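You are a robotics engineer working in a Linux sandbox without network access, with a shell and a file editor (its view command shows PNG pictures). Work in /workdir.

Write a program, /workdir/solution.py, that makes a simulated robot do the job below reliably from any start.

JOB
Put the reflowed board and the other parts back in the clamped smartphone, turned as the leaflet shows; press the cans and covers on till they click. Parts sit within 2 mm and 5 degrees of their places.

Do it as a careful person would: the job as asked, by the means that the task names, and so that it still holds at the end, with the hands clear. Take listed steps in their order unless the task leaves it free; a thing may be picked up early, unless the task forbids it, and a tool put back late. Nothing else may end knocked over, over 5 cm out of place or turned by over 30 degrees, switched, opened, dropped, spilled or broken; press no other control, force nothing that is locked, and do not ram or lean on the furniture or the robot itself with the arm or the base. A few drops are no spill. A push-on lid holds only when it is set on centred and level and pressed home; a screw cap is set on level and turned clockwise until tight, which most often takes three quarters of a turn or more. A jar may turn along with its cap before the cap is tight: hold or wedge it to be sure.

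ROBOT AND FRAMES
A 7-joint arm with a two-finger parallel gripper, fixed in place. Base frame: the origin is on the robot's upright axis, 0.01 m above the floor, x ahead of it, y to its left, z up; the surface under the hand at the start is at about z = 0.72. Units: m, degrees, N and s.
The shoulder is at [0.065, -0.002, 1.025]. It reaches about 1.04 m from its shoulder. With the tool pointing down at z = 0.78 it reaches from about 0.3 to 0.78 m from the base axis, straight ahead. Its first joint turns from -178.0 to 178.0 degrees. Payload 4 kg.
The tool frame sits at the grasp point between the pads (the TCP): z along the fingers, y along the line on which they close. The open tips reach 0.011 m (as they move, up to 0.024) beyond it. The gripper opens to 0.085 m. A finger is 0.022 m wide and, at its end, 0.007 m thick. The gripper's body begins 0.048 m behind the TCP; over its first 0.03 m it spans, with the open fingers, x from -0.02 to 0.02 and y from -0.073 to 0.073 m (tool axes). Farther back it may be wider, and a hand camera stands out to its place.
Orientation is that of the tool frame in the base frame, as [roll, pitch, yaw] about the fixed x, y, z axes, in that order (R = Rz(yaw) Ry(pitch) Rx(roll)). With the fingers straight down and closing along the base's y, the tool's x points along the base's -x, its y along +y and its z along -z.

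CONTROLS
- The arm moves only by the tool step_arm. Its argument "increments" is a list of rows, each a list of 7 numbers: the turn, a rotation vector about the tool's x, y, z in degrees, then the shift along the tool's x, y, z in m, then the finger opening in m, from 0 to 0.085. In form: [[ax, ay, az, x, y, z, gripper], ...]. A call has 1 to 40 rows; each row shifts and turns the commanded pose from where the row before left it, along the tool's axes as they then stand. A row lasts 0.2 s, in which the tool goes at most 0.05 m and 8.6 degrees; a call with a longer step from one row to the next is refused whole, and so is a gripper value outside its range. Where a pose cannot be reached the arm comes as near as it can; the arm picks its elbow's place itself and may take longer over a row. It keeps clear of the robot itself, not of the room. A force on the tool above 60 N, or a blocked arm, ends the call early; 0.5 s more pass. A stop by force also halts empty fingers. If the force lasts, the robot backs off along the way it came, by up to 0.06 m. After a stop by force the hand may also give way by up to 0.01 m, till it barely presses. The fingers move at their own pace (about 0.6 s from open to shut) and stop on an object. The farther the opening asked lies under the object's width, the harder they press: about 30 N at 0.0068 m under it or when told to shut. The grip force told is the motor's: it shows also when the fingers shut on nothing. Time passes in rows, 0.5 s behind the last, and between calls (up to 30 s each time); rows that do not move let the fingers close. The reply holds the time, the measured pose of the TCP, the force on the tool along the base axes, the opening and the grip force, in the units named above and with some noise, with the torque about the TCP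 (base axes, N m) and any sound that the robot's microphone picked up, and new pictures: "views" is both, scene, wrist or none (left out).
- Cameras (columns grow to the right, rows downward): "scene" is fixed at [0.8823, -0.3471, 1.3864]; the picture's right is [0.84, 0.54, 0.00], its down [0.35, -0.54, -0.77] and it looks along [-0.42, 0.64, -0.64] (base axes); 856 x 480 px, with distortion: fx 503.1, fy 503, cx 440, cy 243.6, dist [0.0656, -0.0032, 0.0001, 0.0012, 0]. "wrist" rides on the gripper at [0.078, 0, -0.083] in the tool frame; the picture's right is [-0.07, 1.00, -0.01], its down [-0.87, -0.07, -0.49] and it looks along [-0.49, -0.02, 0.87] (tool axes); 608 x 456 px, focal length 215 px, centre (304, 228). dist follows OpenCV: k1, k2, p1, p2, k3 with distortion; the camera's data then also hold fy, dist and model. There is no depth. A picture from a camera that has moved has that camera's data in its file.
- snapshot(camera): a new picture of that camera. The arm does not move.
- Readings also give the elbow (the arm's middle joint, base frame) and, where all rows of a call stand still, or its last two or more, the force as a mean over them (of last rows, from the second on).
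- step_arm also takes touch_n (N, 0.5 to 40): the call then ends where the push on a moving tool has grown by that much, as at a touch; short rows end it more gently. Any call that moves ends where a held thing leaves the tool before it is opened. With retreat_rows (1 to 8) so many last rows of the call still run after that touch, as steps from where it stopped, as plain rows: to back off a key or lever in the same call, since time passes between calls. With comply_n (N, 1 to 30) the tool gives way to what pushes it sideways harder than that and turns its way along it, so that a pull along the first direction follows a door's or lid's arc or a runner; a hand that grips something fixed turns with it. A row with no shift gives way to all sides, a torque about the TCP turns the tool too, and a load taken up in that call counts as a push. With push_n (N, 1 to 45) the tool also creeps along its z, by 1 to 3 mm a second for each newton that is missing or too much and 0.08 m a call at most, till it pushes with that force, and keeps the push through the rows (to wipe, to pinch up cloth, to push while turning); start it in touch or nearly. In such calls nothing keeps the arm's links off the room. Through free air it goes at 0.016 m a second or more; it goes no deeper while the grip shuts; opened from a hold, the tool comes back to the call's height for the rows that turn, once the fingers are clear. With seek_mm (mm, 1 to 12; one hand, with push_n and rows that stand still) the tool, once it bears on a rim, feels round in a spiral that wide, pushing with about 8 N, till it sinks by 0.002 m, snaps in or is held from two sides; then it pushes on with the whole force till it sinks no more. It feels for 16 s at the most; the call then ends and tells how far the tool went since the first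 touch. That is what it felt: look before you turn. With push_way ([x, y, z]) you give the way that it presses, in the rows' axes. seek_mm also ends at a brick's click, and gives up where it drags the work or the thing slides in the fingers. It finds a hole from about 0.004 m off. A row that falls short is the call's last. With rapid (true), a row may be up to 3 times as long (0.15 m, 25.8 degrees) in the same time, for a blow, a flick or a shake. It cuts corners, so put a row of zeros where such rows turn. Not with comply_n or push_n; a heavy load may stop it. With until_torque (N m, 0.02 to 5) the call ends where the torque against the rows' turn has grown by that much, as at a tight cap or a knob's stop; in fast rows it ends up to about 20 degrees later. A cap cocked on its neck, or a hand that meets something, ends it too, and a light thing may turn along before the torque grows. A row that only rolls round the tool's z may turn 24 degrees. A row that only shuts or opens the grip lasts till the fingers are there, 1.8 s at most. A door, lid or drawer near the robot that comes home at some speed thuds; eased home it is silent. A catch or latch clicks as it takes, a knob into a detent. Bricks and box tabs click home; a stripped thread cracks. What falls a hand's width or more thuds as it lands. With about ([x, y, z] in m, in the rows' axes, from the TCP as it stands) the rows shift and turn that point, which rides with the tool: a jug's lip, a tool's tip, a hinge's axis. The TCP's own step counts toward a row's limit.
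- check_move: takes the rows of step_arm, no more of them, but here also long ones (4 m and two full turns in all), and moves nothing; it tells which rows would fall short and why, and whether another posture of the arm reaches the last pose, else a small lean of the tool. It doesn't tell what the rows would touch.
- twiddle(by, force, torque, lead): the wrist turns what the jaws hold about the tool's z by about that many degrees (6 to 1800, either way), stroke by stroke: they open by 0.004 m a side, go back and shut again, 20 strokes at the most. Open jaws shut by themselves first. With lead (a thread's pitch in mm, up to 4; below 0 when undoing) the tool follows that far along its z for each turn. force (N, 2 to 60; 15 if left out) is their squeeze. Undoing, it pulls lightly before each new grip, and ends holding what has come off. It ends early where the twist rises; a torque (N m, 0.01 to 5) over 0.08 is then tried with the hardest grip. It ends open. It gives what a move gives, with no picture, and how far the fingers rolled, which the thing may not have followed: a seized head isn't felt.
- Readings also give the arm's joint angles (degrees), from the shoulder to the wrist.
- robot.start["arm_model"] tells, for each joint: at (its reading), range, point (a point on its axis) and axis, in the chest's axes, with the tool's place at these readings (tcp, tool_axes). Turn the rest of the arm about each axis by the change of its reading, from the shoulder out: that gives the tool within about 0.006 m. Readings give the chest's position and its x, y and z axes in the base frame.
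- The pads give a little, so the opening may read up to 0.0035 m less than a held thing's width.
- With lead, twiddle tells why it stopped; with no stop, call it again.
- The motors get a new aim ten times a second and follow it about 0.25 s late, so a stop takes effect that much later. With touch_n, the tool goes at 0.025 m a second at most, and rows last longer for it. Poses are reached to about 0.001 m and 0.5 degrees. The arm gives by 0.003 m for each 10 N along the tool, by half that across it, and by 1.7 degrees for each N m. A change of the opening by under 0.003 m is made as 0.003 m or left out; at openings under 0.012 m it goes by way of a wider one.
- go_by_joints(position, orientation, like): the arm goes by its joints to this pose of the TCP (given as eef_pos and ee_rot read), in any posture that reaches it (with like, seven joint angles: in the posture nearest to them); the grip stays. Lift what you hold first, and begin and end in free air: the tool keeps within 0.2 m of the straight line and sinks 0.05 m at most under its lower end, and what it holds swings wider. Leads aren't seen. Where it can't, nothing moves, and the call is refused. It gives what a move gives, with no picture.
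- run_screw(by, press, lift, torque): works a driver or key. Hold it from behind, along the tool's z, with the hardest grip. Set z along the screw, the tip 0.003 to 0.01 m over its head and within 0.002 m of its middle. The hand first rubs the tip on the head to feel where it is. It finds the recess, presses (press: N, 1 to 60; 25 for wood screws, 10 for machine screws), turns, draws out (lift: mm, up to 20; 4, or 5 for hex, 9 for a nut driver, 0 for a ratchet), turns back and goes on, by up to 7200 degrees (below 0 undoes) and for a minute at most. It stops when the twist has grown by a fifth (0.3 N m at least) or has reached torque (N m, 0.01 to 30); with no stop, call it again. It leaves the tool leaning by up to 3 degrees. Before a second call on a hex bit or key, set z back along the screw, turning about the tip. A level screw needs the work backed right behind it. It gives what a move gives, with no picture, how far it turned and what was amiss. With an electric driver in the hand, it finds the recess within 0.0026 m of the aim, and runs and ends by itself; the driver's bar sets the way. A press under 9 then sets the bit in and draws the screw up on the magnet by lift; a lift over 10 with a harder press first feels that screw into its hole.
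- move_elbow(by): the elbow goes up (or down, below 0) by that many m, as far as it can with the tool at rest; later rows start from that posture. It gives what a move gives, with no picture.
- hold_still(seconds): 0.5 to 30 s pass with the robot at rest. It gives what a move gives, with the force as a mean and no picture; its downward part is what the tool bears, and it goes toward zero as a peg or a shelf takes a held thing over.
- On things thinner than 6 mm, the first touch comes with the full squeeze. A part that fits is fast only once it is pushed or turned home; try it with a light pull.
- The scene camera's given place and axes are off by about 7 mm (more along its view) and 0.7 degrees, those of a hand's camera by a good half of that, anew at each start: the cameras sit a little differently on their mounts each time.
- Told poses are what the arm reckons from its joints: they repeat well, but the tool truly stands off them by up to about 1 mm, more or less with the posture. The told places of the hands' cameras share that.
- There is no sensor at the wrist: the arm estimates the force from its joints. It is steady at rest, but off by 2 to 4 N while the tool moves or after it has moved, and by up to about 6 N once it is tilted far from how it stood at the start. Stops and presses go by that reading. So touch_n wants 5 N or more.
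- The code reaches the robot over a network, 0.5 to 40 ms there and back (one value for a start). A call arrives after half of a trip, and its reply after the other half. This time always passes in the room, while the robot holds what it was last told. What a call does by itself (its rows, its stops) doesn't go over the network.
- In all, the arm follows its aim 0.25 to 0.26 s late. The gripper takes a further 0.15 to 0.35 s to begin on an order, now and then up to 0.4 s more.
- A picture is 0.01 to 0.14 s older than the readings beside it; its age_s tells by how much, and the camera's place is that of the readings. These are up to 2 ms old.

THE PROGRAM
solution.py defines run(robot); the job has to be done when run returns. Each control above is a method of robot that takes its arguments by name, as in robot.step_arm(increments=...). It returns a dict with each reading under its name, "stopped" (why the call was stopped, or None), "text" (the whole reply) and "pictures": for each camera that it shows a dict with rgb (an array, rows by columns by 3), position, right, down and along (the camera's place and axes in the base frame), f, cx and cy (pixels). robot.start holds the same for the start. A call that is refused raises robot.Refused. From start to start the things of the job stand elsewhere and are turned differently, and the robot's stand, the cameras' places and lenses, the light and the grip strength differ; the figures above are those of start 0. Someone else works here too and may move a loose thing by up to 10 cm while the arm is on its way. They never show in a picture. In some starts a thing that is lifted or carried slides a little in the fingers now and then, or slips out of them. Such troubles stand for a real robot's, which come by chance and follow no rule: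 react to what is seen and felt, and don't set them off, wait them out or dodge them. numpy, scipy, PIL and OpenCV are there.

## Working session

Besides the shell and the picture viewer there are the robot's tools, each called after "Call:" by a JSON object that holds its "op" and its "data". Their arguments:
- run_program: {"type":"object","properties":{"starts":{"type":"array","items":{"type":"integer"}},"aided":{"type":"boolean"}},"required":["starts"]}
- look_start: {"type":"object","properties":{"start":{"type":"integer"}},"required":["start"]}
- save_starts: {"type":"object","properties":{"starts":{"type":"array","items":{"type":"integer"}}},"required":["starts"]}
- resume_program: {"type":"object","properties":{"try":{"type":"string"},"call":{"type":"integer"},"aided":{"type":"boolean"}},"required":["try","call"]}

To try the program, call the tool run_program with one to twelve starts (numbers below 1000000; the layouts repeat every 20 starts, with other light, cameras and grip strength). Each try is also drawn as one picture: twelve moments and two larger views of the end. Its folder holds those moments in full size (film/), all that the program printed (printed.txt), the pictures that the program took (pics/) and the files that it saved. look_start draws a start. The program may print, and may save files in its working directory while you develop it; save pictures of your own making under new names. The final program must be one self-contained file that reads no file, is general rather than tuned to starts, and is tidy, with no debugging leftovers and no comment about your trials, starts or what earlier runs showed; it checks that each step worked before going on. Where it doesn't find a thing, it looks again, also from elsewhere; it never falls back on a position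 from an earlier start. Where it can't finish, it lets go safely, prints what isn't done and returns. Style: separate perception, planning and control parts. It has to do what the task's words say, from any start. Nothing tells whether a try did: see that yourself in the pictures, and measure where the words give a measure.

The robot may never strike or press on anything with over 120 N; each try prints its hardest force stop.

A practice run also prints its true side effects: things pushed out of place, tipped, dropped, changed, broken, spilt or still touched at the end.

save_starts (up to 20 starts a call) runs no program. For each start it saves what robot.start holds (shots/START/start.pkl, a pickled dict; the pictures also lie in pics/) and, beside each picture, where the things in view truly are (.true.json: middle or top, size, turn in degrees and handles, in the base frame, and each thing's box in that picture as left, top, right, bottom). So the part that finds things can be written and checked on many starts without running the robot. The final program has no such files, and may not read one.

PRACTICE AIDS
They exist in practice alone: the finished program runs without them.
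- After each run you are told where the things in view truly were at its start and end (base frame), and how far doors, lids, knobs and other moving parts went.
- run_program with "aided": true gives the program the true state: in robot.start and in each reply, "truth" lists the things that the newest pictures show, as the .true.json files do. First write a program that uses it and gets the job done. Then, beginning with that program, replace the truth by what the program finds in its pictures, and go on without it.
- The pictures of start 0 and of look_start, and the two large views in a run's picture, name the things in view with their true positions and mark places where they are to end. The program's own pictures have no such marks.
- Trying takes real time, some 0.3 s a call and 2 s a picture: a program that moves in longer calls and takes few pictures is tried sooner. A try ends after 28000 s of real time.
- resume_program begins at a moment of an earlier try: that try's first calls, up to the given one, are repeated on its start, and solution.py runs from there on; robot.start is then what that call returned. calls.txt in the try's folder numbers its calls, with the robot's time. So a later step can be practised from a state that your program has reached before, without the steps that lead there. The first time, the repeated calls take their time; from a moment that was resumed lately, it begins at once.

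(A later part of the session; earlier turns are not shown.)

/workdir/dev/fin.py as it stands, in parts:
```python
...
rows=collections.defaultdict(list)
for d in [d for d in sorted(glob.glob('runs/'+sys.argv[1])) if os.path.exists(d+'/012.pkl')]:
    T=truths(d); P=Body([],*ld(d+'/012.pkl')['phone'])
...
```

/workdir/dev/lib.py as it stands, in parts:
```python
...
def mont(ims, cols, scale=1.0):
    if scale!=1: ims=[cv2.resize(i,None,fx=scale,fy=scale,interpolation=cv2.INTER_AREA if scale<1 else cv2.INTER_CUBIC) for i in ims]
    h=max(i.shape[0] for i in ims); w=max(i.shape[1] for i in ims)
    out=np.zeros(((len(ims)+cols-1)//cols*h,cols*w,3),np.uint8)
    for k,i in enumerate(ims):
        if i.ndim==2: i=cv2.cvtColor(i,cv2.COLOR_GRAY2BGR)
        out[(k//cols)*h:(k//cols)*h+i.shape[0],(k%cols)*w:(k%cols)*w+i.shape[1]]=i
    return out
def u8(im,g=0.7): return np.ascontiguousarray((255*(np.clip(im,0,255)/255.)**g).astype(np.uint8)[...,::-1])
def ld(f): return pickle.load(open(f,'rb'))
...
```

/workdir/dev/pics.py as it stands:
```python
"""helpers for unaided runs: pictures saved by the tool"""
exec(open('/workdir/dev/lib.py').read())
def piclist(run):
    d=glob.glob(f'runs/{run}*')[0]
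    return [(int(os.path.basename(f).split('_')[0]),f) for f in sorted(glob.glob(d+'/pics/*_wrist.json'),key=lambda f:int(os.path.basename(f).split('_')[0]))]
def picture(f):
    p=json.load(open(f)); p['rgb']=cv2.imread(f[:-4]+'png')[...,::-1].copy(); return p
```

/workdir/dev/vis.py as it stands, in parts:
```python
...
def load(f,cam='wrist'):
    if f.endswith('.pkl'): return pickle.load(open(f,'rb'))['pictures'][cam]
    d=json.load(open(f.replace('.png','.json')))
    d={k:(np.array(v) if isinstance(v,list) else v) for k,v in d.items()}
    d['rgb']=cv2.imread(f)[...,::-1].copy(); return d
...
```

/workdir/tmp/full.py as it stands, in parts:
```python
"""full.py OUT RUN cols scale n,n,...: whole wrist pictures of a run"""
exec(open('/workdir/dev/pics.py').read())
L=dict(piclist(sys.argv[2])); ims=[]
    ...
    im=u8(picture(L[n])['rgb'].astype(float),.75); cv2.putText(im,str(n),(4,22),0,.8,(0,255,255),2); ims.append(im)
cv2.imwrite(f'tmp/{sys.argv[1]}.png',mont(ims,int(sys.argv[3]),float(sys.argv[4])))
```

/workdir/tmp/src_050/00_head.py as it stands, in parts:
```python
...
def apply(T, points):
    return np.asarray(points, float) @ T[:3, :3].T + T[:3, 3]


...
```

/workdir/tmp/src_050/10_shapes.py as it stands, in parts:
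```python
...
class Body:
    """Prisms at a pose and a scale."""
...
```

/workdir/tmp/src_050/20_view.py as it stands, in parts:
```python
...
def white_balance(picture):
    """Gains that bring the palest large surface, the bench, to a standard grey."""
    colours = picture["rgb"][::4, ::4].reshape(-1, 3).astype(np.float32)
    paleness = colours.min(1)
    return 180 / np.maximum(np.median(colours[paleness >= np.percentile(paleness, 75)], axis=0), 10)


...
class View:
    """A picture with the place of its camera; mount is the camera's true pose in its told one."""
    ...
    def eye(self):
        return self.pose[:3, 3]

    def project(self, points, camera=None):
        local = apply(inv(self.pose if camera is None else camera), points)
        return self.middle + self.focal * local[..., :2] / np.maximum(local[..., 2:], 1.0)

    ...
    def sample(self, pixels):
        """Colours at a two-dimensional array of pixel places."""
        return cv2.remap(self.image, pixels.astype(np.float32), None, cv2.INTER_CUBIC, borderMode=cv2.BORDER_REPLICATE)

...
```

View /workdir/tmp/k126.png

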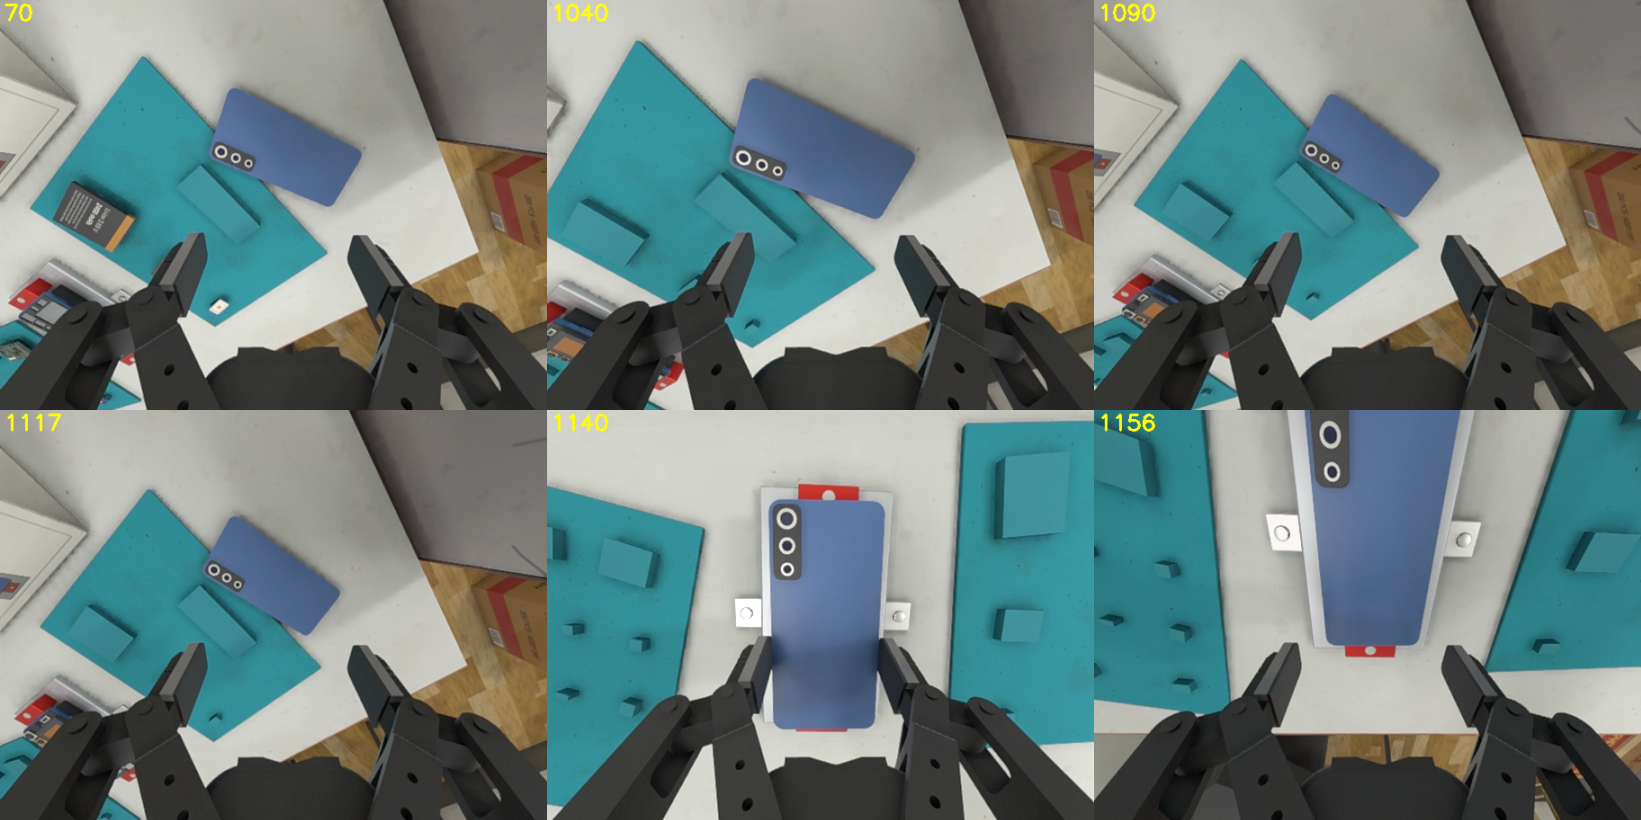

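```bash
cd /workdir && export OMP_NUM_THREADS=1 && cat > tmp/full2.py <<'EOF'
"""full2.py OUT cols scale RUN:n,n ...: whole wrist pictures of several runs"""
exec(open('/workdir/dev/pics.py').read())
ims=[]
for a in sys.argv[4:]:
    r,ns=a.split(':'); L=dict(piclist(r))
    for n in map(int,ns.split(',')):
        im=u8(picture(L[n])['rgb'].astype(float),.75); cv2.putText(im,f'{r[-3:]} {n}',(4,26),0,.9,(0,255,255),2); ims.append(im)
cv2.imwrite(f'tmp/{sys.argv[1]}.png',mont(ims,int(sys.argv[2]),float(sys.argv[3])))
EOF
python tmp/full2.py k127 4 0.7 051_start168:644,668,888,912 051_start169:895,917,942,964 051_start170:75,102,963,990 051_start175:870,888 051_start177:824,925; sed -n 1692,2036p solution.py
```

```text
# Planning: the job
# =============================================================================================

ATTEMPTS = 20
SQUEEZE = 2.5        # how far under a part's width the fingers are told to close
SNAP_FORCE = 45.0    # as much as any catch takes
TRAY_FORCE = 15.0


def looks_seated(part, offset):
    """Whether a part's pose relative to its seat is as good as the pictures can tell."""
    return (norm(offset[:2, 3]) < 1.2 and offset[2, 3] < 3 and tilt_of(offset) < 2.5 + part.blur
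            and abs(yaw_of(offset)) < max(3.5, part.blur * (part.kind == "pocket")))


def hides(cover, part):
    """Whether a can or cover lies over the part's seat."""
    apart = abs(np.subtract(cover.seat, part.seat)) - np.add(cover.size, part.size) / 2
    return cover.kind in ("can", "cover", "back") and apart[:2].max() < -2


class Job:
    def __init__(self, robot):
        self.arm = Arm(robot)
        self.lookout = Lookout(self.arm)
        self.failed = []     # what did not work: the kind of move, the place of the part and the tool's pose
        self.origin = None   # the tool's pose where it took the part that it holds
        self.clicks = 0      # those heard before the part in hand was begun

    @property
    def phone(self):
        return self.lookout.phone

    def failures(self, move, body):
        """The tool's poses at which this kind of move has left the body where it lies."""
        return [T for kind, place, T in self.failed if kind == move and norm(place - body.foot) < 15]

    def rise(self, height=TRAVEL_HEIGHT):
        T = raised(self.phone, self.arm.aim, self.arm.opening, height) if self.phone else self.arm.aim
        if T[2, 3] > self.arm.aim[2, 3]:
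            self.arm.line(T, pace=10)

    def close_on(self, grasp, probe):
        """Go down round a part, farther than planned by the probe unless the fingers touch, and grip and lift it.

        Return the part's pose in the tool's frame.
        """
        arm, T = self.arm, grasp.tool
        growth = (tip_length(grasp.opening) - tip_length(grasp.width)) * T[2, 2]
        arm.grip(grasp.opening)
        arm.line(shift(z=max(grasp.depth + 1, raised(self.phone, T, grasp.opening, STAND + 3)[2, 3] - T[2, 3])) @ T, pace=10)
        if arm.creep(shift(z=-(probe and probe + growth)) @ T, pace=2.5):
            arm.rest(growth)
        beneath = grasp.body.points[:, 2].min() - fingertips(arm.tool, grasp.width, margin=0)[:, 2].min()
        if probe and beneath > 1.7:   # beyond an edge they would close on what the part lies on
            arm.rest(beneath - 0.5)
        if grasp.depth - (arm.tool[2, 3] - T[2, 3]) < -LEAST_DEPTH * T[2, 2] - probe / 2:
            raise Trouble("something is in the way of the fingers")
        held = inv(arm.tool) @ grasp.body.pose
        held[1, 3] = inv(grasp.hold)[1, 3]   # the fingers centre it
        arm.ease_shut(grasp.width - SQUEEZE)
        if not arm.holds(grasp.width):
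            raise Trouble("the fingers did not get hold of it")
        self.origin, arm.lost_at = arm.aim, None
        arm.line(shift(z=6) @ arm.aim, pace=3)
        return held

    def take(self, part, grasp):
        """Pick a part up from above; return its pose in the tool's frame."""
        grasp.body = self.lookout.measure(part, grasp.body, raised(self.phone, grasp.tool, 85, TRAVEL_HEIGHT + 3))
        self.arm.swing(raised(self.phone, grasp.tool, grasp.opening, 10))
        self.failed.append(("grasp", grasp.body.foot, grasp.tool))
        held = self.close_on(grasp, 0 if self.lookout.on_stand(part) else 2.5)
        self.failed.pop()
        self.rise(TRAVEL_HEIGHT + np.ptp(corners(part, grasp.body)[:, 2]))
        return held

    def check_hold(self, part, grasp):
        if not self.arm.holds(grasp.width):
            spot = apply(self.arm.tool if self.arm.lost_at is None else self.arm.lost_at, inv(grasp.hold)[:3, 3])
            self.lookout.places[part], self.origin = grasp.body.moved(pose(spot)), None
            raise Trouble("it slipped out of the fingers")

    def carry(self, part, grasp, held, target):
        """Bring the held part over a pose; return its pose in the tool's frame as it is seen there."""
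        self.check_hold(part, grasp)
        self.arm.swing(raised(self.phone, target @ grasp.hold, grasp.width))
        self.check_hold(part, grasp)
        return self.lookout.measure_held(part, held)

    def let_go(self, release=RELEASE):
        """Open just enough to release, and wider once the fingers are clear."""
        arm, width = self.arm, self.arm.gap
        arm.grip(width + release)
        if arm.gap < width + 1.5:
            arm.grip(width + 2 * release)
        self.origin = None
        arm.line(pose(arm.tool[:3, 3] + 6 * Z, arm.aim[:3, :3]), pace=3)
        self.withdraw()

    def withdraw(self):
        """Bring the hand up, upright and open."""
        arm = self.arm
        if tilt_of(arm.aim) < 160:
            self.rise(SLANT_HEIGHT)
            arm.slant(arm.kinematics.leaned(hand_down(arm.tool[:3, 3], bearing(arm.aim[:3, 1]) + 90)))
        self.rise()
        arm.grip(85)

    def put_down(self, T, release=RELEASE):
        """Let the held part go at this pose of the tool, or where it touches something before."""
        arm = self.arm
        arm.swing(shift(z=arm.aim[2, 3] - T[2, 3]) @ T)
        if arm.aim[2, 3] > T[2, 3] + 15:
            arm.line(shift(z=10) @ T, pace=10)
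        if arm.creep(T, pace=2.5):
            arm.rest()
        self.let_go(release)

    def set_on_seat(self, part, grasp, held):
        """Lower the part as far as the fingers can go, and let it settle on its seat."""
        held = self.carry(part, grasp, held, part.seat_in(self.phone))
        seat = part.seat_in(self.phone)
        T = seat @ grasp.hold
        T = pose(seat[:3, 3] - (T @ held)[:3, 3]) @ T
        self.put_down(shift(z=release_height(part, T, grasp.width, self.phone)) @ T)
        self.lookout.places[part] = grasp.body.moved(seat)

    def rescue(self, part, body):
        """Bring a part that lies flat or upset to a stand: a thin one to its own, so that it overhangs."""
        arm, obstacles, failed = self.arm, self.lookout.obstacles(part), self.failures("pinch", body)
        stand = self.lookout.stands.get(part) if body.upright and part.thin else self.lookout.free_stand(part)
        choices = pinches(part, body, stand, self.phone, obstacles, arm.kinematics) if stand and len(failed) < 2 else []
        others = [other for other in obstacles if other is not stand]

        def suits(grasp):
            """Whether the hand has room at the stand, and the part then lies better than it does now."""
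            end = body.moved(grasp.goal @ inv(grasp.hold))
            return (norm(end.foot - body.foot) + norm(rotvec(end.pose @ inv(body.pose))) > 25
                    and overlap(hand_hull(grasp.goal, grasp.width, 2 * RELEASE), others) < 0
                    and (not body.upright or any(grasps(part, end, True, self.phone, others, arm.kinematics))))

        grasp = choose(choices, self.phone, arm.kinematics, failed, SLANT_HEIGHT, suits)
        if grasp is None:
            return False
        self.failed.append(("pinch", body.foot, grasp.tool))
        self.rise(SLANT_HEIGHT)
        arm.travel(raised(self.phone, grasp.tool, height=SLANT_HEIGHT))
        held = self.close_on(grasp, 3.0)
        self.rise(SLANT_HEIGHT)
        arm.travel(raised(self.phone, grasp.goal, height=SLANT_HEIGHT))
        self.check_hold(part, grasp)
        end = grasp.goal @ inv(grasp.hold)
        self.put_down(pose((end - grasp.goal @ held)[:3, 3]) @ grasp.goal, 2 * RELEASE)
        self.lookout.places[part] = body.moved(end)
        self.failed.pop()
        return True

    def touch(self, part, body):
        """Lay the shut fingers lightly on a part; return how much higher than expected they find it."""
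        arm = self.arm
        T = pressing_pose(part, body, self.phone, self.lookout.obstacles(part), arm.kinematics, bearing(arm.aim[:3, 0]))
        arm.swing(raised(self.phone, T))
        arm.grip(0)
        arm.line(shift(z=4.5) @ T, pace=5)
        arm.creep(shift(z=-6) @ T)
        return arm.tool[2, 3] - T[2, 3]

    def drag(self, part, goal, stir=0.0):
        """Slide a part under the fingertips to a pose, and there round a circle as wide as the stir."""
        arm, body = self.arm, self.lookout.places[part]
        self.touch(part, body)
        start = pose(arm.tool[:3, 3] - 1.5 * Z, arm.aim[:3, :3])
        turned = pose(np.append(goal[:2, 3], 0), rot(Z * (yaw_of(goal) - yaw_of(body.pose))))
        end = turned @ shift(*-body.foot[:2]) @ start
        arm.line(end, pace=3)
        for angle in range(0, 361, 60) if stir else ():
            arm.line(pose(rot(Z * angle) @ X * stir) @ end)
        self.lookout.places[part] = body.moved(goal)
        self.withdraw()

    def bring_out(self, part, body):
        """Slide a part that the fingers cannot get round toward the robot, or where it has more room."""
        arm, failed = self.arm, self.failures("slide", body)
        ways = (nudges if part.kind == "back" else slides)(part, body, self.phone, self.lookout.obstacles(part), arm.kinematics)
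        _, goal, T = min(ways, key=lambda way: way[0] + 5 * sum(norm(way[1] - other) < SLIDE / 2 for other in failed))
        self.failed.append(("slide", body.foot, goal))
        if T is None:
            return self.drag(part, goal)
        arm.swing(raised(self.phone, T))
        arm.grip(0)
        touched = arm.creep(shift(z=-3) @ T, pace=2.5)
        arm.rest(0.7 if touched else 4)   # so as not to drag along what the part lies on
        arm.creep(goal @ inv(body.pose) @ arm.aim, pace=3)
        self.lookout.places[part] = body.moved(goal)
        self.withdraw()

    def settle(self, part):
        """See and feel whether a part lies on its seat, and nudge it until it does."""
        for _ in range(4):
            offset = self.lookout.inspect(part)
            seat = self.lookout.places[part].moved(self.lookout.places[part].pose @ inv(offset))
            if looks_seated(part, offset):
                if part.kind != "pocket":
                    return
                height = self.touch(part, seat)
                self.withdraw()
                if abs(height) < 0.8:
                    return
            self.drag(part, seat.pose, stir=1.5 * (part.kind == "pocket"))
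        raise Trouble("it does not settle on its seat")

    def press(self, part):
        """Press a can or cover on until it clicks: in the middle, and if need be toward each side."""
        for x, y in (0, 0), (0, -0.25), (0, 0.25), (0.25, 0), (-0.25, 0):
            spot = part.seat_in(self.phone) @ shift(x * part.size[0], y * part.size[1])
            self.touch(part, self.lookout.places[part].moved(spot))
            self.arm.push(-Z, SNAP_FORCE)
            self.withdraw()
            if self.arm.clicks > self.clicks:
                return
        raise Trouble("it did not click on")

    def slide_in(self, part, grasp, held):
        """Feed the tray into its slot as far as the fingers allow, and draw them back."""
        arm, scale = self.arm, self.phone.scale
        mouth = scale * part.size[0]
        held = self.carry(part, grasp, held, self.phone.pose @ shift(-10, -18))   # it shows best against the black battery
        seat = part.seat_in(self.phone)
        home = levelled(seat @ inv(held))
        home = pose(apply(seat, -X * mouth / 2) - apply(home @ held, -X * mouth / 2)) @ home

        def out(x, y=0.0, z=0.0):
            return pose(seat[:3, :3] @ (x, y, z)) @ home

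        arm.swing(raised(self.phone, out(mouth + 3), grasp.width))
        for y, z in (0, 0.4), (0, 1.5), (0, -0.7), (1, 0.4), (-1, 0.4), (0, 2.6), (0, -1.8):
            arm.line(out(mouth + 3, y, z), pace=5)
            self.check_hold(part, grasp)
            if not arm.creep(out(mouth - 4, y, z)):
                arm.creep(out(6, y, z), pace=2.5, give=7)
                break
        self.check_hold(part, grasp)
        if (inv(seat) @ arm.tool @ held)[0, 3] > 0.6 * mouth:
            arm.line(out(mouth + 3, y, z), pace=5)
            raise Trouble("it does not go into its slot")
        arm.grip(grasp.width + 2 * RELEASE)
        self.origin, self.lookout.places[part] = None, grasp.body.moved(seat)
        arm.line(out(mouth + 3, y, z), pace=5)

    def push_home(self, part):
        """Push the tray in with the side of the shut fingers, until its cap lies on the phone's side as that is felt nearby."""
        arm, seat, start = self.arm, part.seat_in(self.phone), self.arm.aim

        def stop(aside, force):
            T = pose(aside * seat[:3, 1]) @ start
            arm.line(T, pace=10)
            arm.push(-seat[:3, 0], force)
            reached = (inv(seat) @ arm.tool)[0, 3]
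            arm.line(T, pace=10)
            return reached

        arm.grip(0)
        if arm.gap > 3:
            raise Trouble("the fingers did not get clear of it")
        home = stop(-30, TRAY_FORCE / 2) + CAP_THICKNESS * self.phone.scale
        proud = stop(0, TRAY_FORCE) - home
        if proud > 0.6:
            proud = stop(0, 2 * TRAY_FORCE) - home
        self.withdraw()
        if proud > 1.5:
            raise Hopeless("it is stuck in its slot")
        if proud < -1.1:
            raise Trouble("it is not in its slot")

    def attempt(self, part, first):
        """Take a part one step from wherever it lies toward being fitted; return whether it now is."""
        arm, lookout = self.arm, self.lookout
        body = lookout.find(part, first)
        offset = part.off_seat(body, self.phone)
        if norm(offset[:3, 3]) > 5 or norm(rotvec(offset)) > 20 or part.kind == "tray":
            choices = grasps(part, body, lookout.on_stand(part), self.phone, lookout.obstacles(part), arm.kinematics)
            failed = self.failures("grasp", body)
            patience = 5 if part.kind == "back" else 2 + lookout.on_stand(part)
            grasp = choose(choices, self.phone, arm.kinematics, failed) if len(failed) < patience else None
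            if grasp is None:
                lookout.follow_mats(part)
                if part.kind == "back" or not self.rescue(part, body):
                    self.bring_out(part, body)
                return False
            held = self.take(part, grasp)
            if part.kind == "tray":
                self.slide_in(part, grasp, held)
                self.push_home(part)
                return True
            self.set_on_seat(part, grasp, held)
        self.settle(part)
        if part.kind != "pocket":
            self.press(part)
        return True

    def recover(self):
        """Put back what is still in the fingers, and get the hand clear."""
        if self.origin is not None and self.arm.squeeze > 4:
            self.rise(TRAVEL_HEIGHT if tilt_of(self.origin) > 160 else SLANT_HEIGHT)
            self.put_down(self.origin)
        elif self.arm.opening < 85:
            self.let_go()
        else:
            self.withdraw()

    def install(self, part):
        """Fit a part; return None, or why that did not work."""
        reason, self.failed, self.clicks = "the fingers cannot get at it", [], self.arm.clicks
        for count in range(ATTEMPTS):
            try:
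                if self.attempt(part, count == 0):
                    return self.lookout.note_fitted(part)
            except Trouble as trouble:
                reason = str(trouble)
                self.recover()
                if isinstance(trouble, Hopeless):
                    break
        return reason

    def run(self):
        undone = dict.fromkeys(PARTS, "the work ended early")
        try:
            self.lookout.measure_phone()
            self.lookout.survey()
            for index, part in enumerate(PARTS):
                missing = [other.name for other in PARTS[:index] if undone[other] and hides(part, other)]
                undone[part] = f"the {missing[0]} is missing under it" if missing else self.install(part)
        except Trouble as trouble:
            print(f"Stopped, because {trouble}.")
        for part, reason in undone.items():
            if reason:
                print(f"Not done: the {part.name} is not fitted, because {reason}.")
        with contextlib.suppress(Trouble):
            self.recover()
            self.rise(TRAVEL_HEIGHT + 60)


def run(robot):
    Job(robot).run()
```

View /workdir/tmp/k127.png

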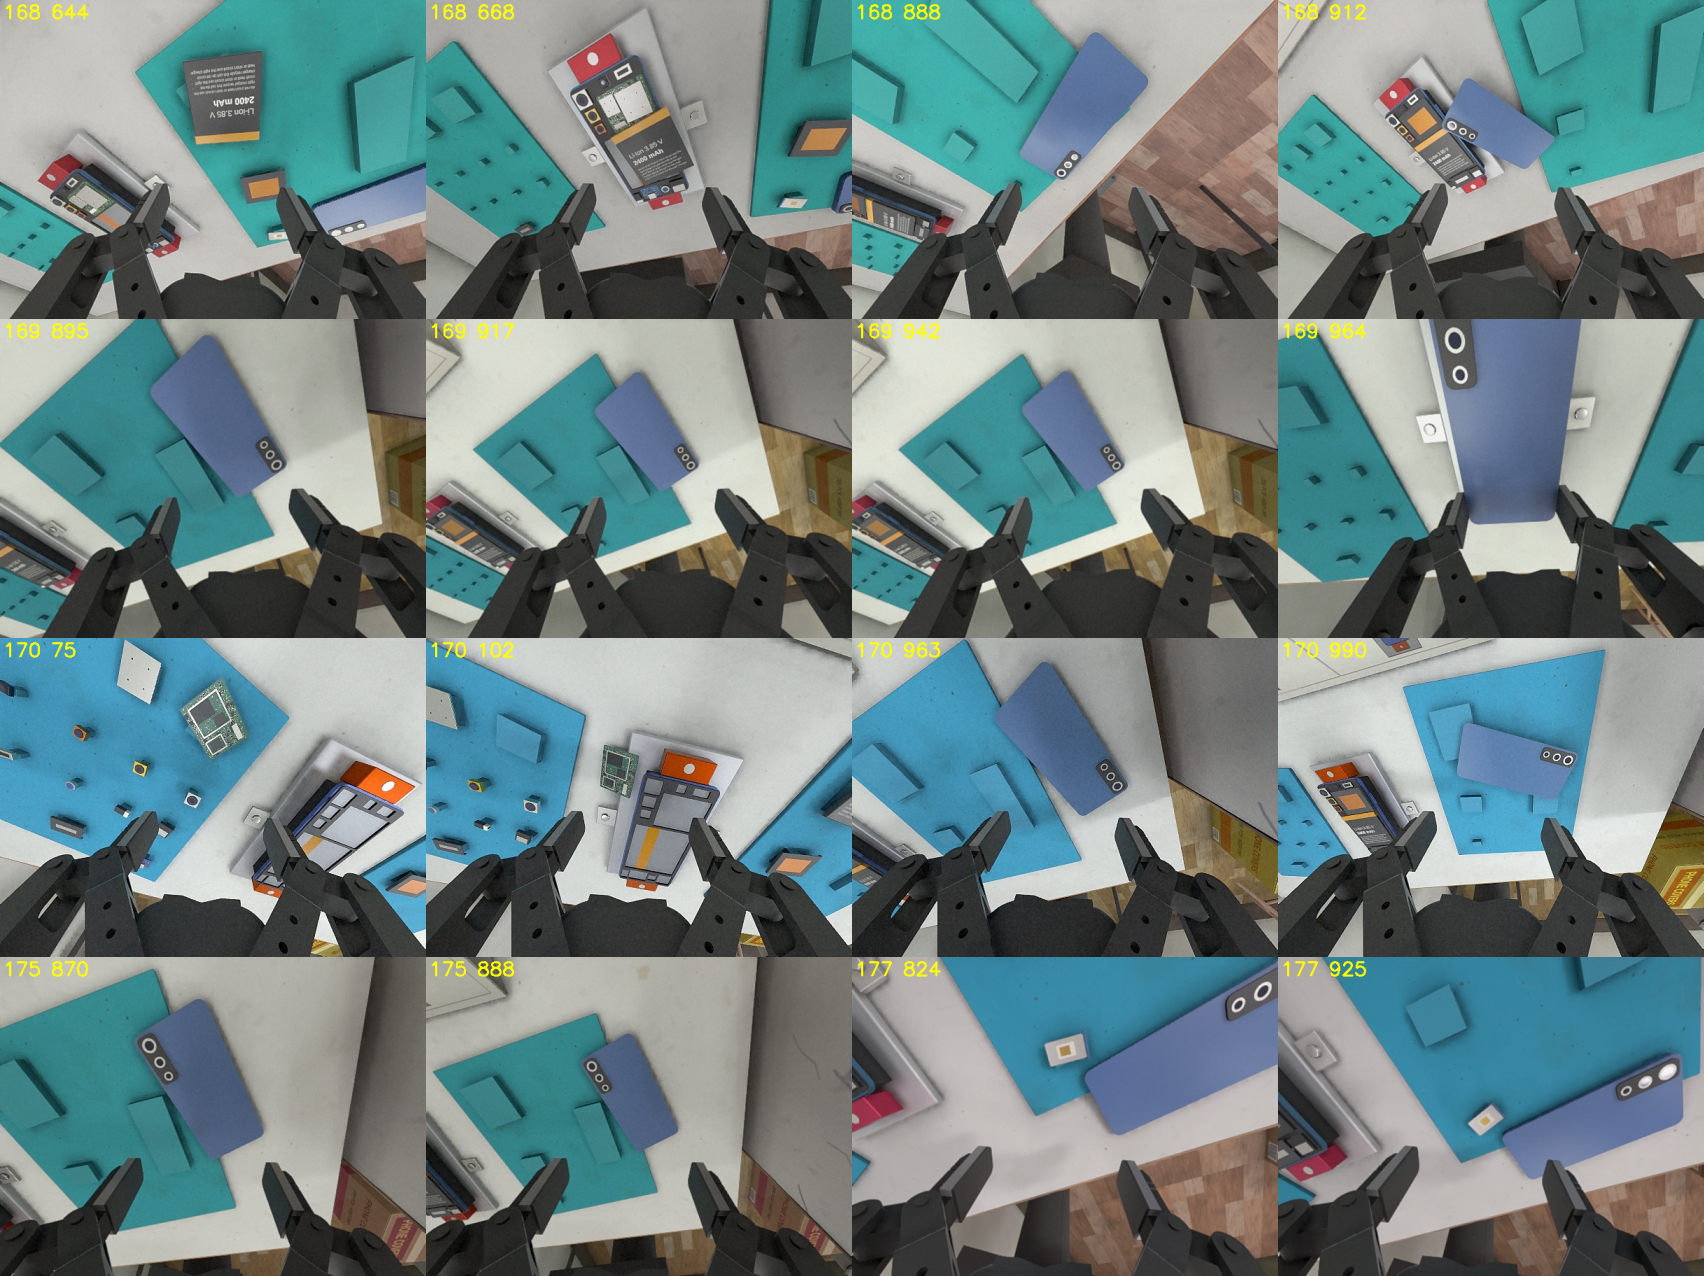

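```bash
cd /workdir && export OMP_NUM_THREADS=1 && cat > tmp/inner.py <<'EOF'
"""inner.py OUT start:n ...: top-down views of the phone from wrist pictures of run 051"""
exec(open('/workdir/dev/pics.py').read())
ims=[]
for a in sys.argv[2:]:
    s,n=map(int,a.split(':'))
    o=ld(sorted(glob.glob(f'runs/04[89]_start{s-20}'))[-1]+'/012.pkl'); ph=Body([],*o['phone'])
    p=picture(dict(piclist(f'051_start{s}'))[n]); v=View(p,np.eye(4),[],white_balance(p))
    k=3.4; g=np.dstack(np.meshgrid(np.arange(-43,43,1/k),np.arange(80,-80,-1/k),0.0))
    im=u8(v.sample(v.project(apply(ph.pose,g))),.7); cv2.putText(im,str(s),(2,16),0,.6,(0,255,255),2); ims.append(im)
cv2.imwrite(f'tmp/{sys.argv[1]}.png',mont(ims,6))
EOF
python tmp/inner.py k128 167:687 168:705 169:709 170:770 171:690 172:684 173:683 174:675 175:688 176:858 177:714 178:691; python - <<'EOF'
import json,glob
t=json.load(open(glob.glob('/workdir/shots/1/pics/*scene.true.json')[0]))
print({k:(v if not isinstance(v,list) else len(v)) for k,v in t.items()})
for v in t.values():
    if isinstance(v,list):
        for x in v[:30]: print(json.dumps(x)[:260])
EOF
ls dev tmp/*.py | tr '\n' ' '; cat exp.sh final.sh
```

```text
{'time_s': 0.0, 'things': 16}
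{"name": "reflowed main board", "centre": [0.648, 0.274, 0.753], "size": [0.041, 0.034, 0.003], "yaw": 61.0, "tilt": 0, "foot_top_z": [0.751, 0.754], "box": [370, 179, 389, 192]}
{"name": "main camera", "centre": [0.587, 0.263, 0.754], "size": [0.013, 0.013, 0.006], "yaw": -89.0, "tilt": 0, "foot_top_z": [0.751, 0.757], "box": [357, 195, 366, 202]}
{"name": "wide camera", "centre": [0.589, 0.315, 0.754], "size": [0.01, 0.01, 0.005], "yaw": -99.0, "tilt": 0, "foot_top_z": [0.751, 0.757], "box": [344, 186, 350, 191]}
{"name": "earpiece", "centre": [0.535, 0.311, 0.753], "size": [0.013, 0.006, 0.004], "yaw": 88.0, "tilt": 0, "foot_top_z": [0.751, 0.755]}
{"name": "audio jack", "centre": [0.54, 0.413, 0.753], "size": [0.007, 0.014, 0.004], "yaw": 34.0, "tilt": 0, "foot_top_z": [0.751, 0.755], "box": [298, 179, 305, 182]}
{"name": "loudspeaker", "centre": [0.535, 0.267, 0.753], "size": [0.015, 0.016, 0.004], "yaw": -78.0, "tilt": 0, "foot_top_z": [0.751, 0.755], "box": [336, 205, 347, 213]}
{"name": "port board", "centre": [0.475, 0.277, 0.753], "size": [0.02, 0.016, 0.004], "yaw": -76.0, "tilt": 0, "foot_top_z": [0.751, 0.755], "box": [309, 217, 322, 224]}
{"name": "phone battery", "centre": [0.675, -0.024, 0.753], "size": [0.055, 0.062, 0.004], "yaw": -98.0, "tilt": 0, "foot_top_z": [0.751, 0.756], "box": [472, 226, 514, 255]}
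{"name": "card tray", "centre": [0.504, -0.032, 0.752], "size": [0.027, 0.018, 0.003], "yaw": -82.0, "tilt": 0, "foot_top_z": [0.751, 0.753], "box": [427, 283, 445, 295]}
{"name": "large shield can", "centre": [0.648, 0.334, 0.751], "size": [0.023, 0.025, 0.002], "yaw": 93.0, "tilt": 0, "foot_top_z": [0.75, 0.752], "box": [354, 171, 369, 180]}
{"name": "small shield can", "centre": [0.65, 0.395, 0.751], "size": [0.012, 0.015, 0.002], "yaw": 176.0, "tilt": 0, "foot_top_z": [0.75, 0.752], "box": [341, 163, 349, 168]}
{"name": "board cover", "centre": [0.575, -0.029, 0.75], "size": [0.044, 0.037, 0.003], "yaw": 89.0, "tilt": 0, "foot_top_z": [0.749, 0.752], "box": [445, 257, 477, 279]}
{"name": "lower cover", "centre": [0.473, 0.354, 0.75], "size": [0.033, 0.019, 0.003], "yaw": 88.0, "tilt": 0, "foot_top_z": [0.749, 0.752], "box": [284, 200, 301, 211]}
{"name": "back cover", "centre": [0.509, -0.294, 0.742], "size": [0.064, 0.137, 0.007], "yaw": 70.0, "tilt": 0, "foot_top_z": [0.738, 0.746], "box": [515, 346, 611, 411]}
{"name": "blue parts board", "centre": [0.604, -0.083, 0.745], "size": [0.205, 0.263, 0.013], "yaw": -83.0, "tilt": 0, "foot_top_z": [0.738, 0.751], "box": [405, 221, 576, 352]}
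{"name": "leaflet", "centre": [0.88, 0.056, 0.88], "size": [0.448, 0.205, 0.283], "yaw": -91.0, "tilt": 0, "foot_top_z": [0.738, 1.021], "box": [420, 27, 664, 254]}
tmp/a1.py tmp/a14.py tmp/a2.py tmp/b.py tmp/b8.py tmp/back8.py tmp/bf.py tmp/bl.py tmp/c.py tmp/cl.py tmp/col.py tmp/crop8.py tmp/ds.py tmp/e.py tmp/e1.py tmp/e10.py tmp/e11.py tmp/e12.py tmp/e13.py tmp/e14.py tmp/e2.py tmp/e3.py tmp/e4.py tmp/e5.py tmp/e6.py tmp/e7.py tmp/e8.py tmp/e9.py tmp/ev.py tmp/f1.py tmp/fing8.py tmp/fp.py tmp/fp2.py tmp/fp3.py tmp/ft.py tmp/full.py tmp/full2.py tmp/fx.py tmp/g1.py tmp/g2.py tmp/g3.py tmp/h1.py tmp/h2.py tmp/h3.py tmp/h4.py tmp/h5.py tmp/id1.py tmp/id2.py tmp/id3.py tmp/id4.py tmp/inner.py tmp/ins.py tmp/lf.py tmp/lf2.py tmp/ln.py tmp/mats.py tmp/mk.py tmp/mk2.py tmp/mk3.py tmp/mk4.py tmp/mont.py tmp/mt.py tmp/mt2.py tmp/mv.py tmp/pd.py tmp/pd2.py tmp/ped.py tmp/pf.py tmp/pf2.py tmp/pl.py tmp/pp.py tmp/r1.py tmp/r2.py tmp/rect8.py tmp/rf.py tmp/rs.py tmp/ry.py tmp/sc.py tmp/sc2.py tmp/se.py tmp/sl.py tmp/solution_051.py tmp/sp.py tmp/sr.py tmp/sr2.py tmp/st1.py tmp/sv.py tmp/sw.py tmp/t_al.py tmp/tr.py tmp/tr1.py tmp/tr2.py tmp/uc.py tmp/v.py tmp/w.py tmp/x.py  dev: ba0.py base.py dbg.py edgefit.py exp1.py exp10.py exp11.py exp12.py exp13.py exp14.py exp2.py exp20.py exp3.py exp4.py exp5.py exp6.py exp7.py exp8.py exp9.py fault1.py fault2.py fault3.py fault4.py fin.py lg.py lib.py man.py man2.py only.py pics.py replay.py shapefit.py st.py state.py sub.py touchtest.py vis.py #!/bin/bash
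cd /workdir; cat src/0*.py dev/dbg.py src/[1-9]*.py "$@" > solution.py; python -m py_compile solution.py
#!/bin/bash
cd /workdir; cat src/*.py | grep -v '#DBG$' | sed -e :a -e '/^\n*$/{$d;N;ba' -e '}' > solution.py; python -m py_compile solution.py
```

View /workdir/tmp/k128.png

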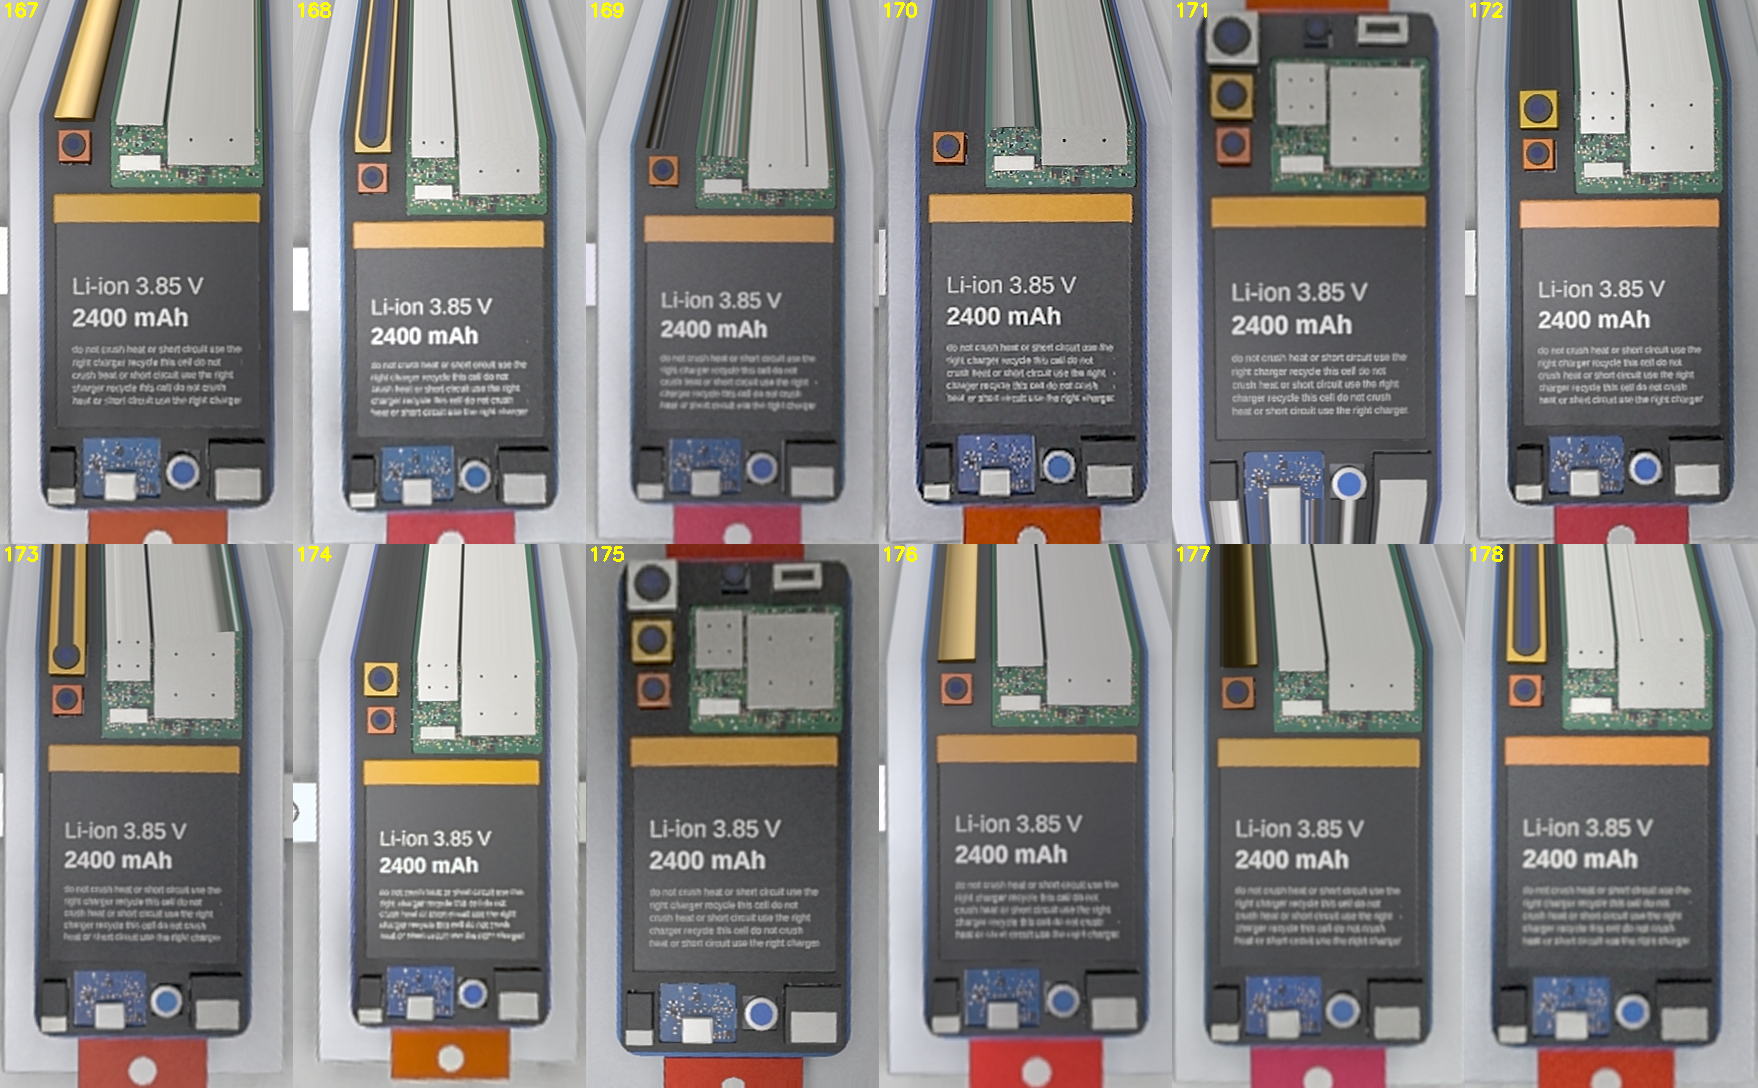

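```bash
cd /workdir && export OMP_NUM_THREADS=1 && python tmp/inner.py k129 167:778 168:798 169:801 170:861 171:783 172:777 173:772 174:768 175:779 176:948 177:805 178:783; cat dev/fin.py; cat dev/dbg.py | head -80
```

```text
"""fin.py GLOB: true final offsets of all parts (aided runs), relative to the measured phone"""
exec(open('/workdir/dev/lib.py').read())
rows=collections.defaultdict(list)
for d in [d for d in sorted(glob.glob('runs/'+sys.argv[1])) if os.path.exists(d+'/012.pkl')]:
    T=truths(d); P=Body([],*ld(d+'/012.pkl')['phone'])
    for p in PARTS:
        if p.name not in T: print("no truth",d,p.name); continue
        t=T[p.name]; S=p.seat_in(P); c=np.append(1000*np.array(t['centre'][:2]),1000*t['foot_top_z'][0])
        r=np.r_[apply(inv(S),c),wrap(t['yaw']-yaw_of(S),360/p.symmetry)*(p.symmetry<9),t.get('tilt')]
        if norm(r[:2])>1.6 or abs(r[3])>3.5 or r[4]>3: print('!',d,p.name,r.round(1))
        if norm(r[:2])<5: rows[p].append(r)
for p,r in rows.items(): r=np.array(r); print(f'{p.name[:12]:12} mean',r.mean(0).round(1),'sd',r.std(0).round(1),'max',abs(r).max(0).round(1))
import pickle, time
np.set_printoptions(suppress=True, precision=2, linewidth=220)
TRUTH = {}
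TRIED = collections.deque(maxlen=50)
CALLS = [-1]
NP = [0]
_calls = open('calls_log.txt', 'a'); _log = open('log.txt', 'a')
def d6(T): return np.r_[T[:3,3],rotvec(T)].round(2)
def fmt(a):
    if isinstance(a,np.ndarray): return '['+' '.join(f'{v:.2f}'.rstrip('0').rstrip('.') for v in (d6(a) if a.shape==(4,4) else a.ravel()))+']'
    return f'{a:.3g}' if isinstance(a,(float,np.floating)) and abs(a)<1 else f'{a:.3f}'.rstrip('0') if isinstance(a,(float,np.floating)) else str(a)
def log(*a): print(f'{CALLS[0]}/{NP[0]}',*map(fmt,a),file=_log,flush=True)
def hook(arm):
    o = arm.reply; CALLS[0] += 1
    for t in o.get('truth') or []: TRUTH[t['name']] = t
    known = ('time', 'eef_pos', 'ee_rot', 'force', 'wrist_torque', 'finger_gap', 'grasp_force', 'joint', 'elbow', 'chest', 'mean force', 'stops so far')
    extra = [l for l in o['text'].split('\n') if not l.startswith(known)]
    print(CALLS[0], o['time'], fmt(arm.tool[:3, 3]), 'err', fmt(arm.tool[:3, 3] - getattr(arm, 'aim', arm.tool)[:3, 3]), o['ee_rot'], 'F', o['force'], 'gap', round(arm.gap, 1), o['grasp_force'], ' | '.join(extra), file=_calls, flush=True)
    if any(extra): log('  !',*extra)
def keep(lookout):
    NP[0]+=1; o=dict(lookout.arm.reply); p=dict(o['pictures']['wrist']); p['rgb']=cv2.imencode('.png',p['rgb'])[1]; o['pictures']={'wrist':p}
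    o.update(mount=lookout.mount,gain=lookout.gain,phone=lookout.phone and (lookout.phone.pose,lookout.phone.scale))
    pickle.dump(o,open(f'{NP[0]:03d}.pkl','wb'))


def true_pose(name):
    t=TRUTH.get(name)
    return t and (np.append(1000*np.array(t['centre'][:2]),1000*t['foot_top_z'][0]),t['yaw'],t.get('tilt'))
def off_truth(part,body):
    t=true_pose(part.name)
    return t and np.r_[body.pose[:3,3]-t[0],wrap(yaw_of(body.pose)-t[1],360/part.symmetry),tilt_of(body.pose),t[2]].round(1)
PHONE=[]
def true_seat(part):
    t=true_pose(part.name); S=part.seat_in(PHONE[0])
    return t and np.r_[apply(inv(S),t[0]),wrap(t[1]-yaw_of(S),360/part.symmetry),t[2]].round(1)


def fault(job, part, grasp, target): pass
def misplace(job, part, T): return T
```

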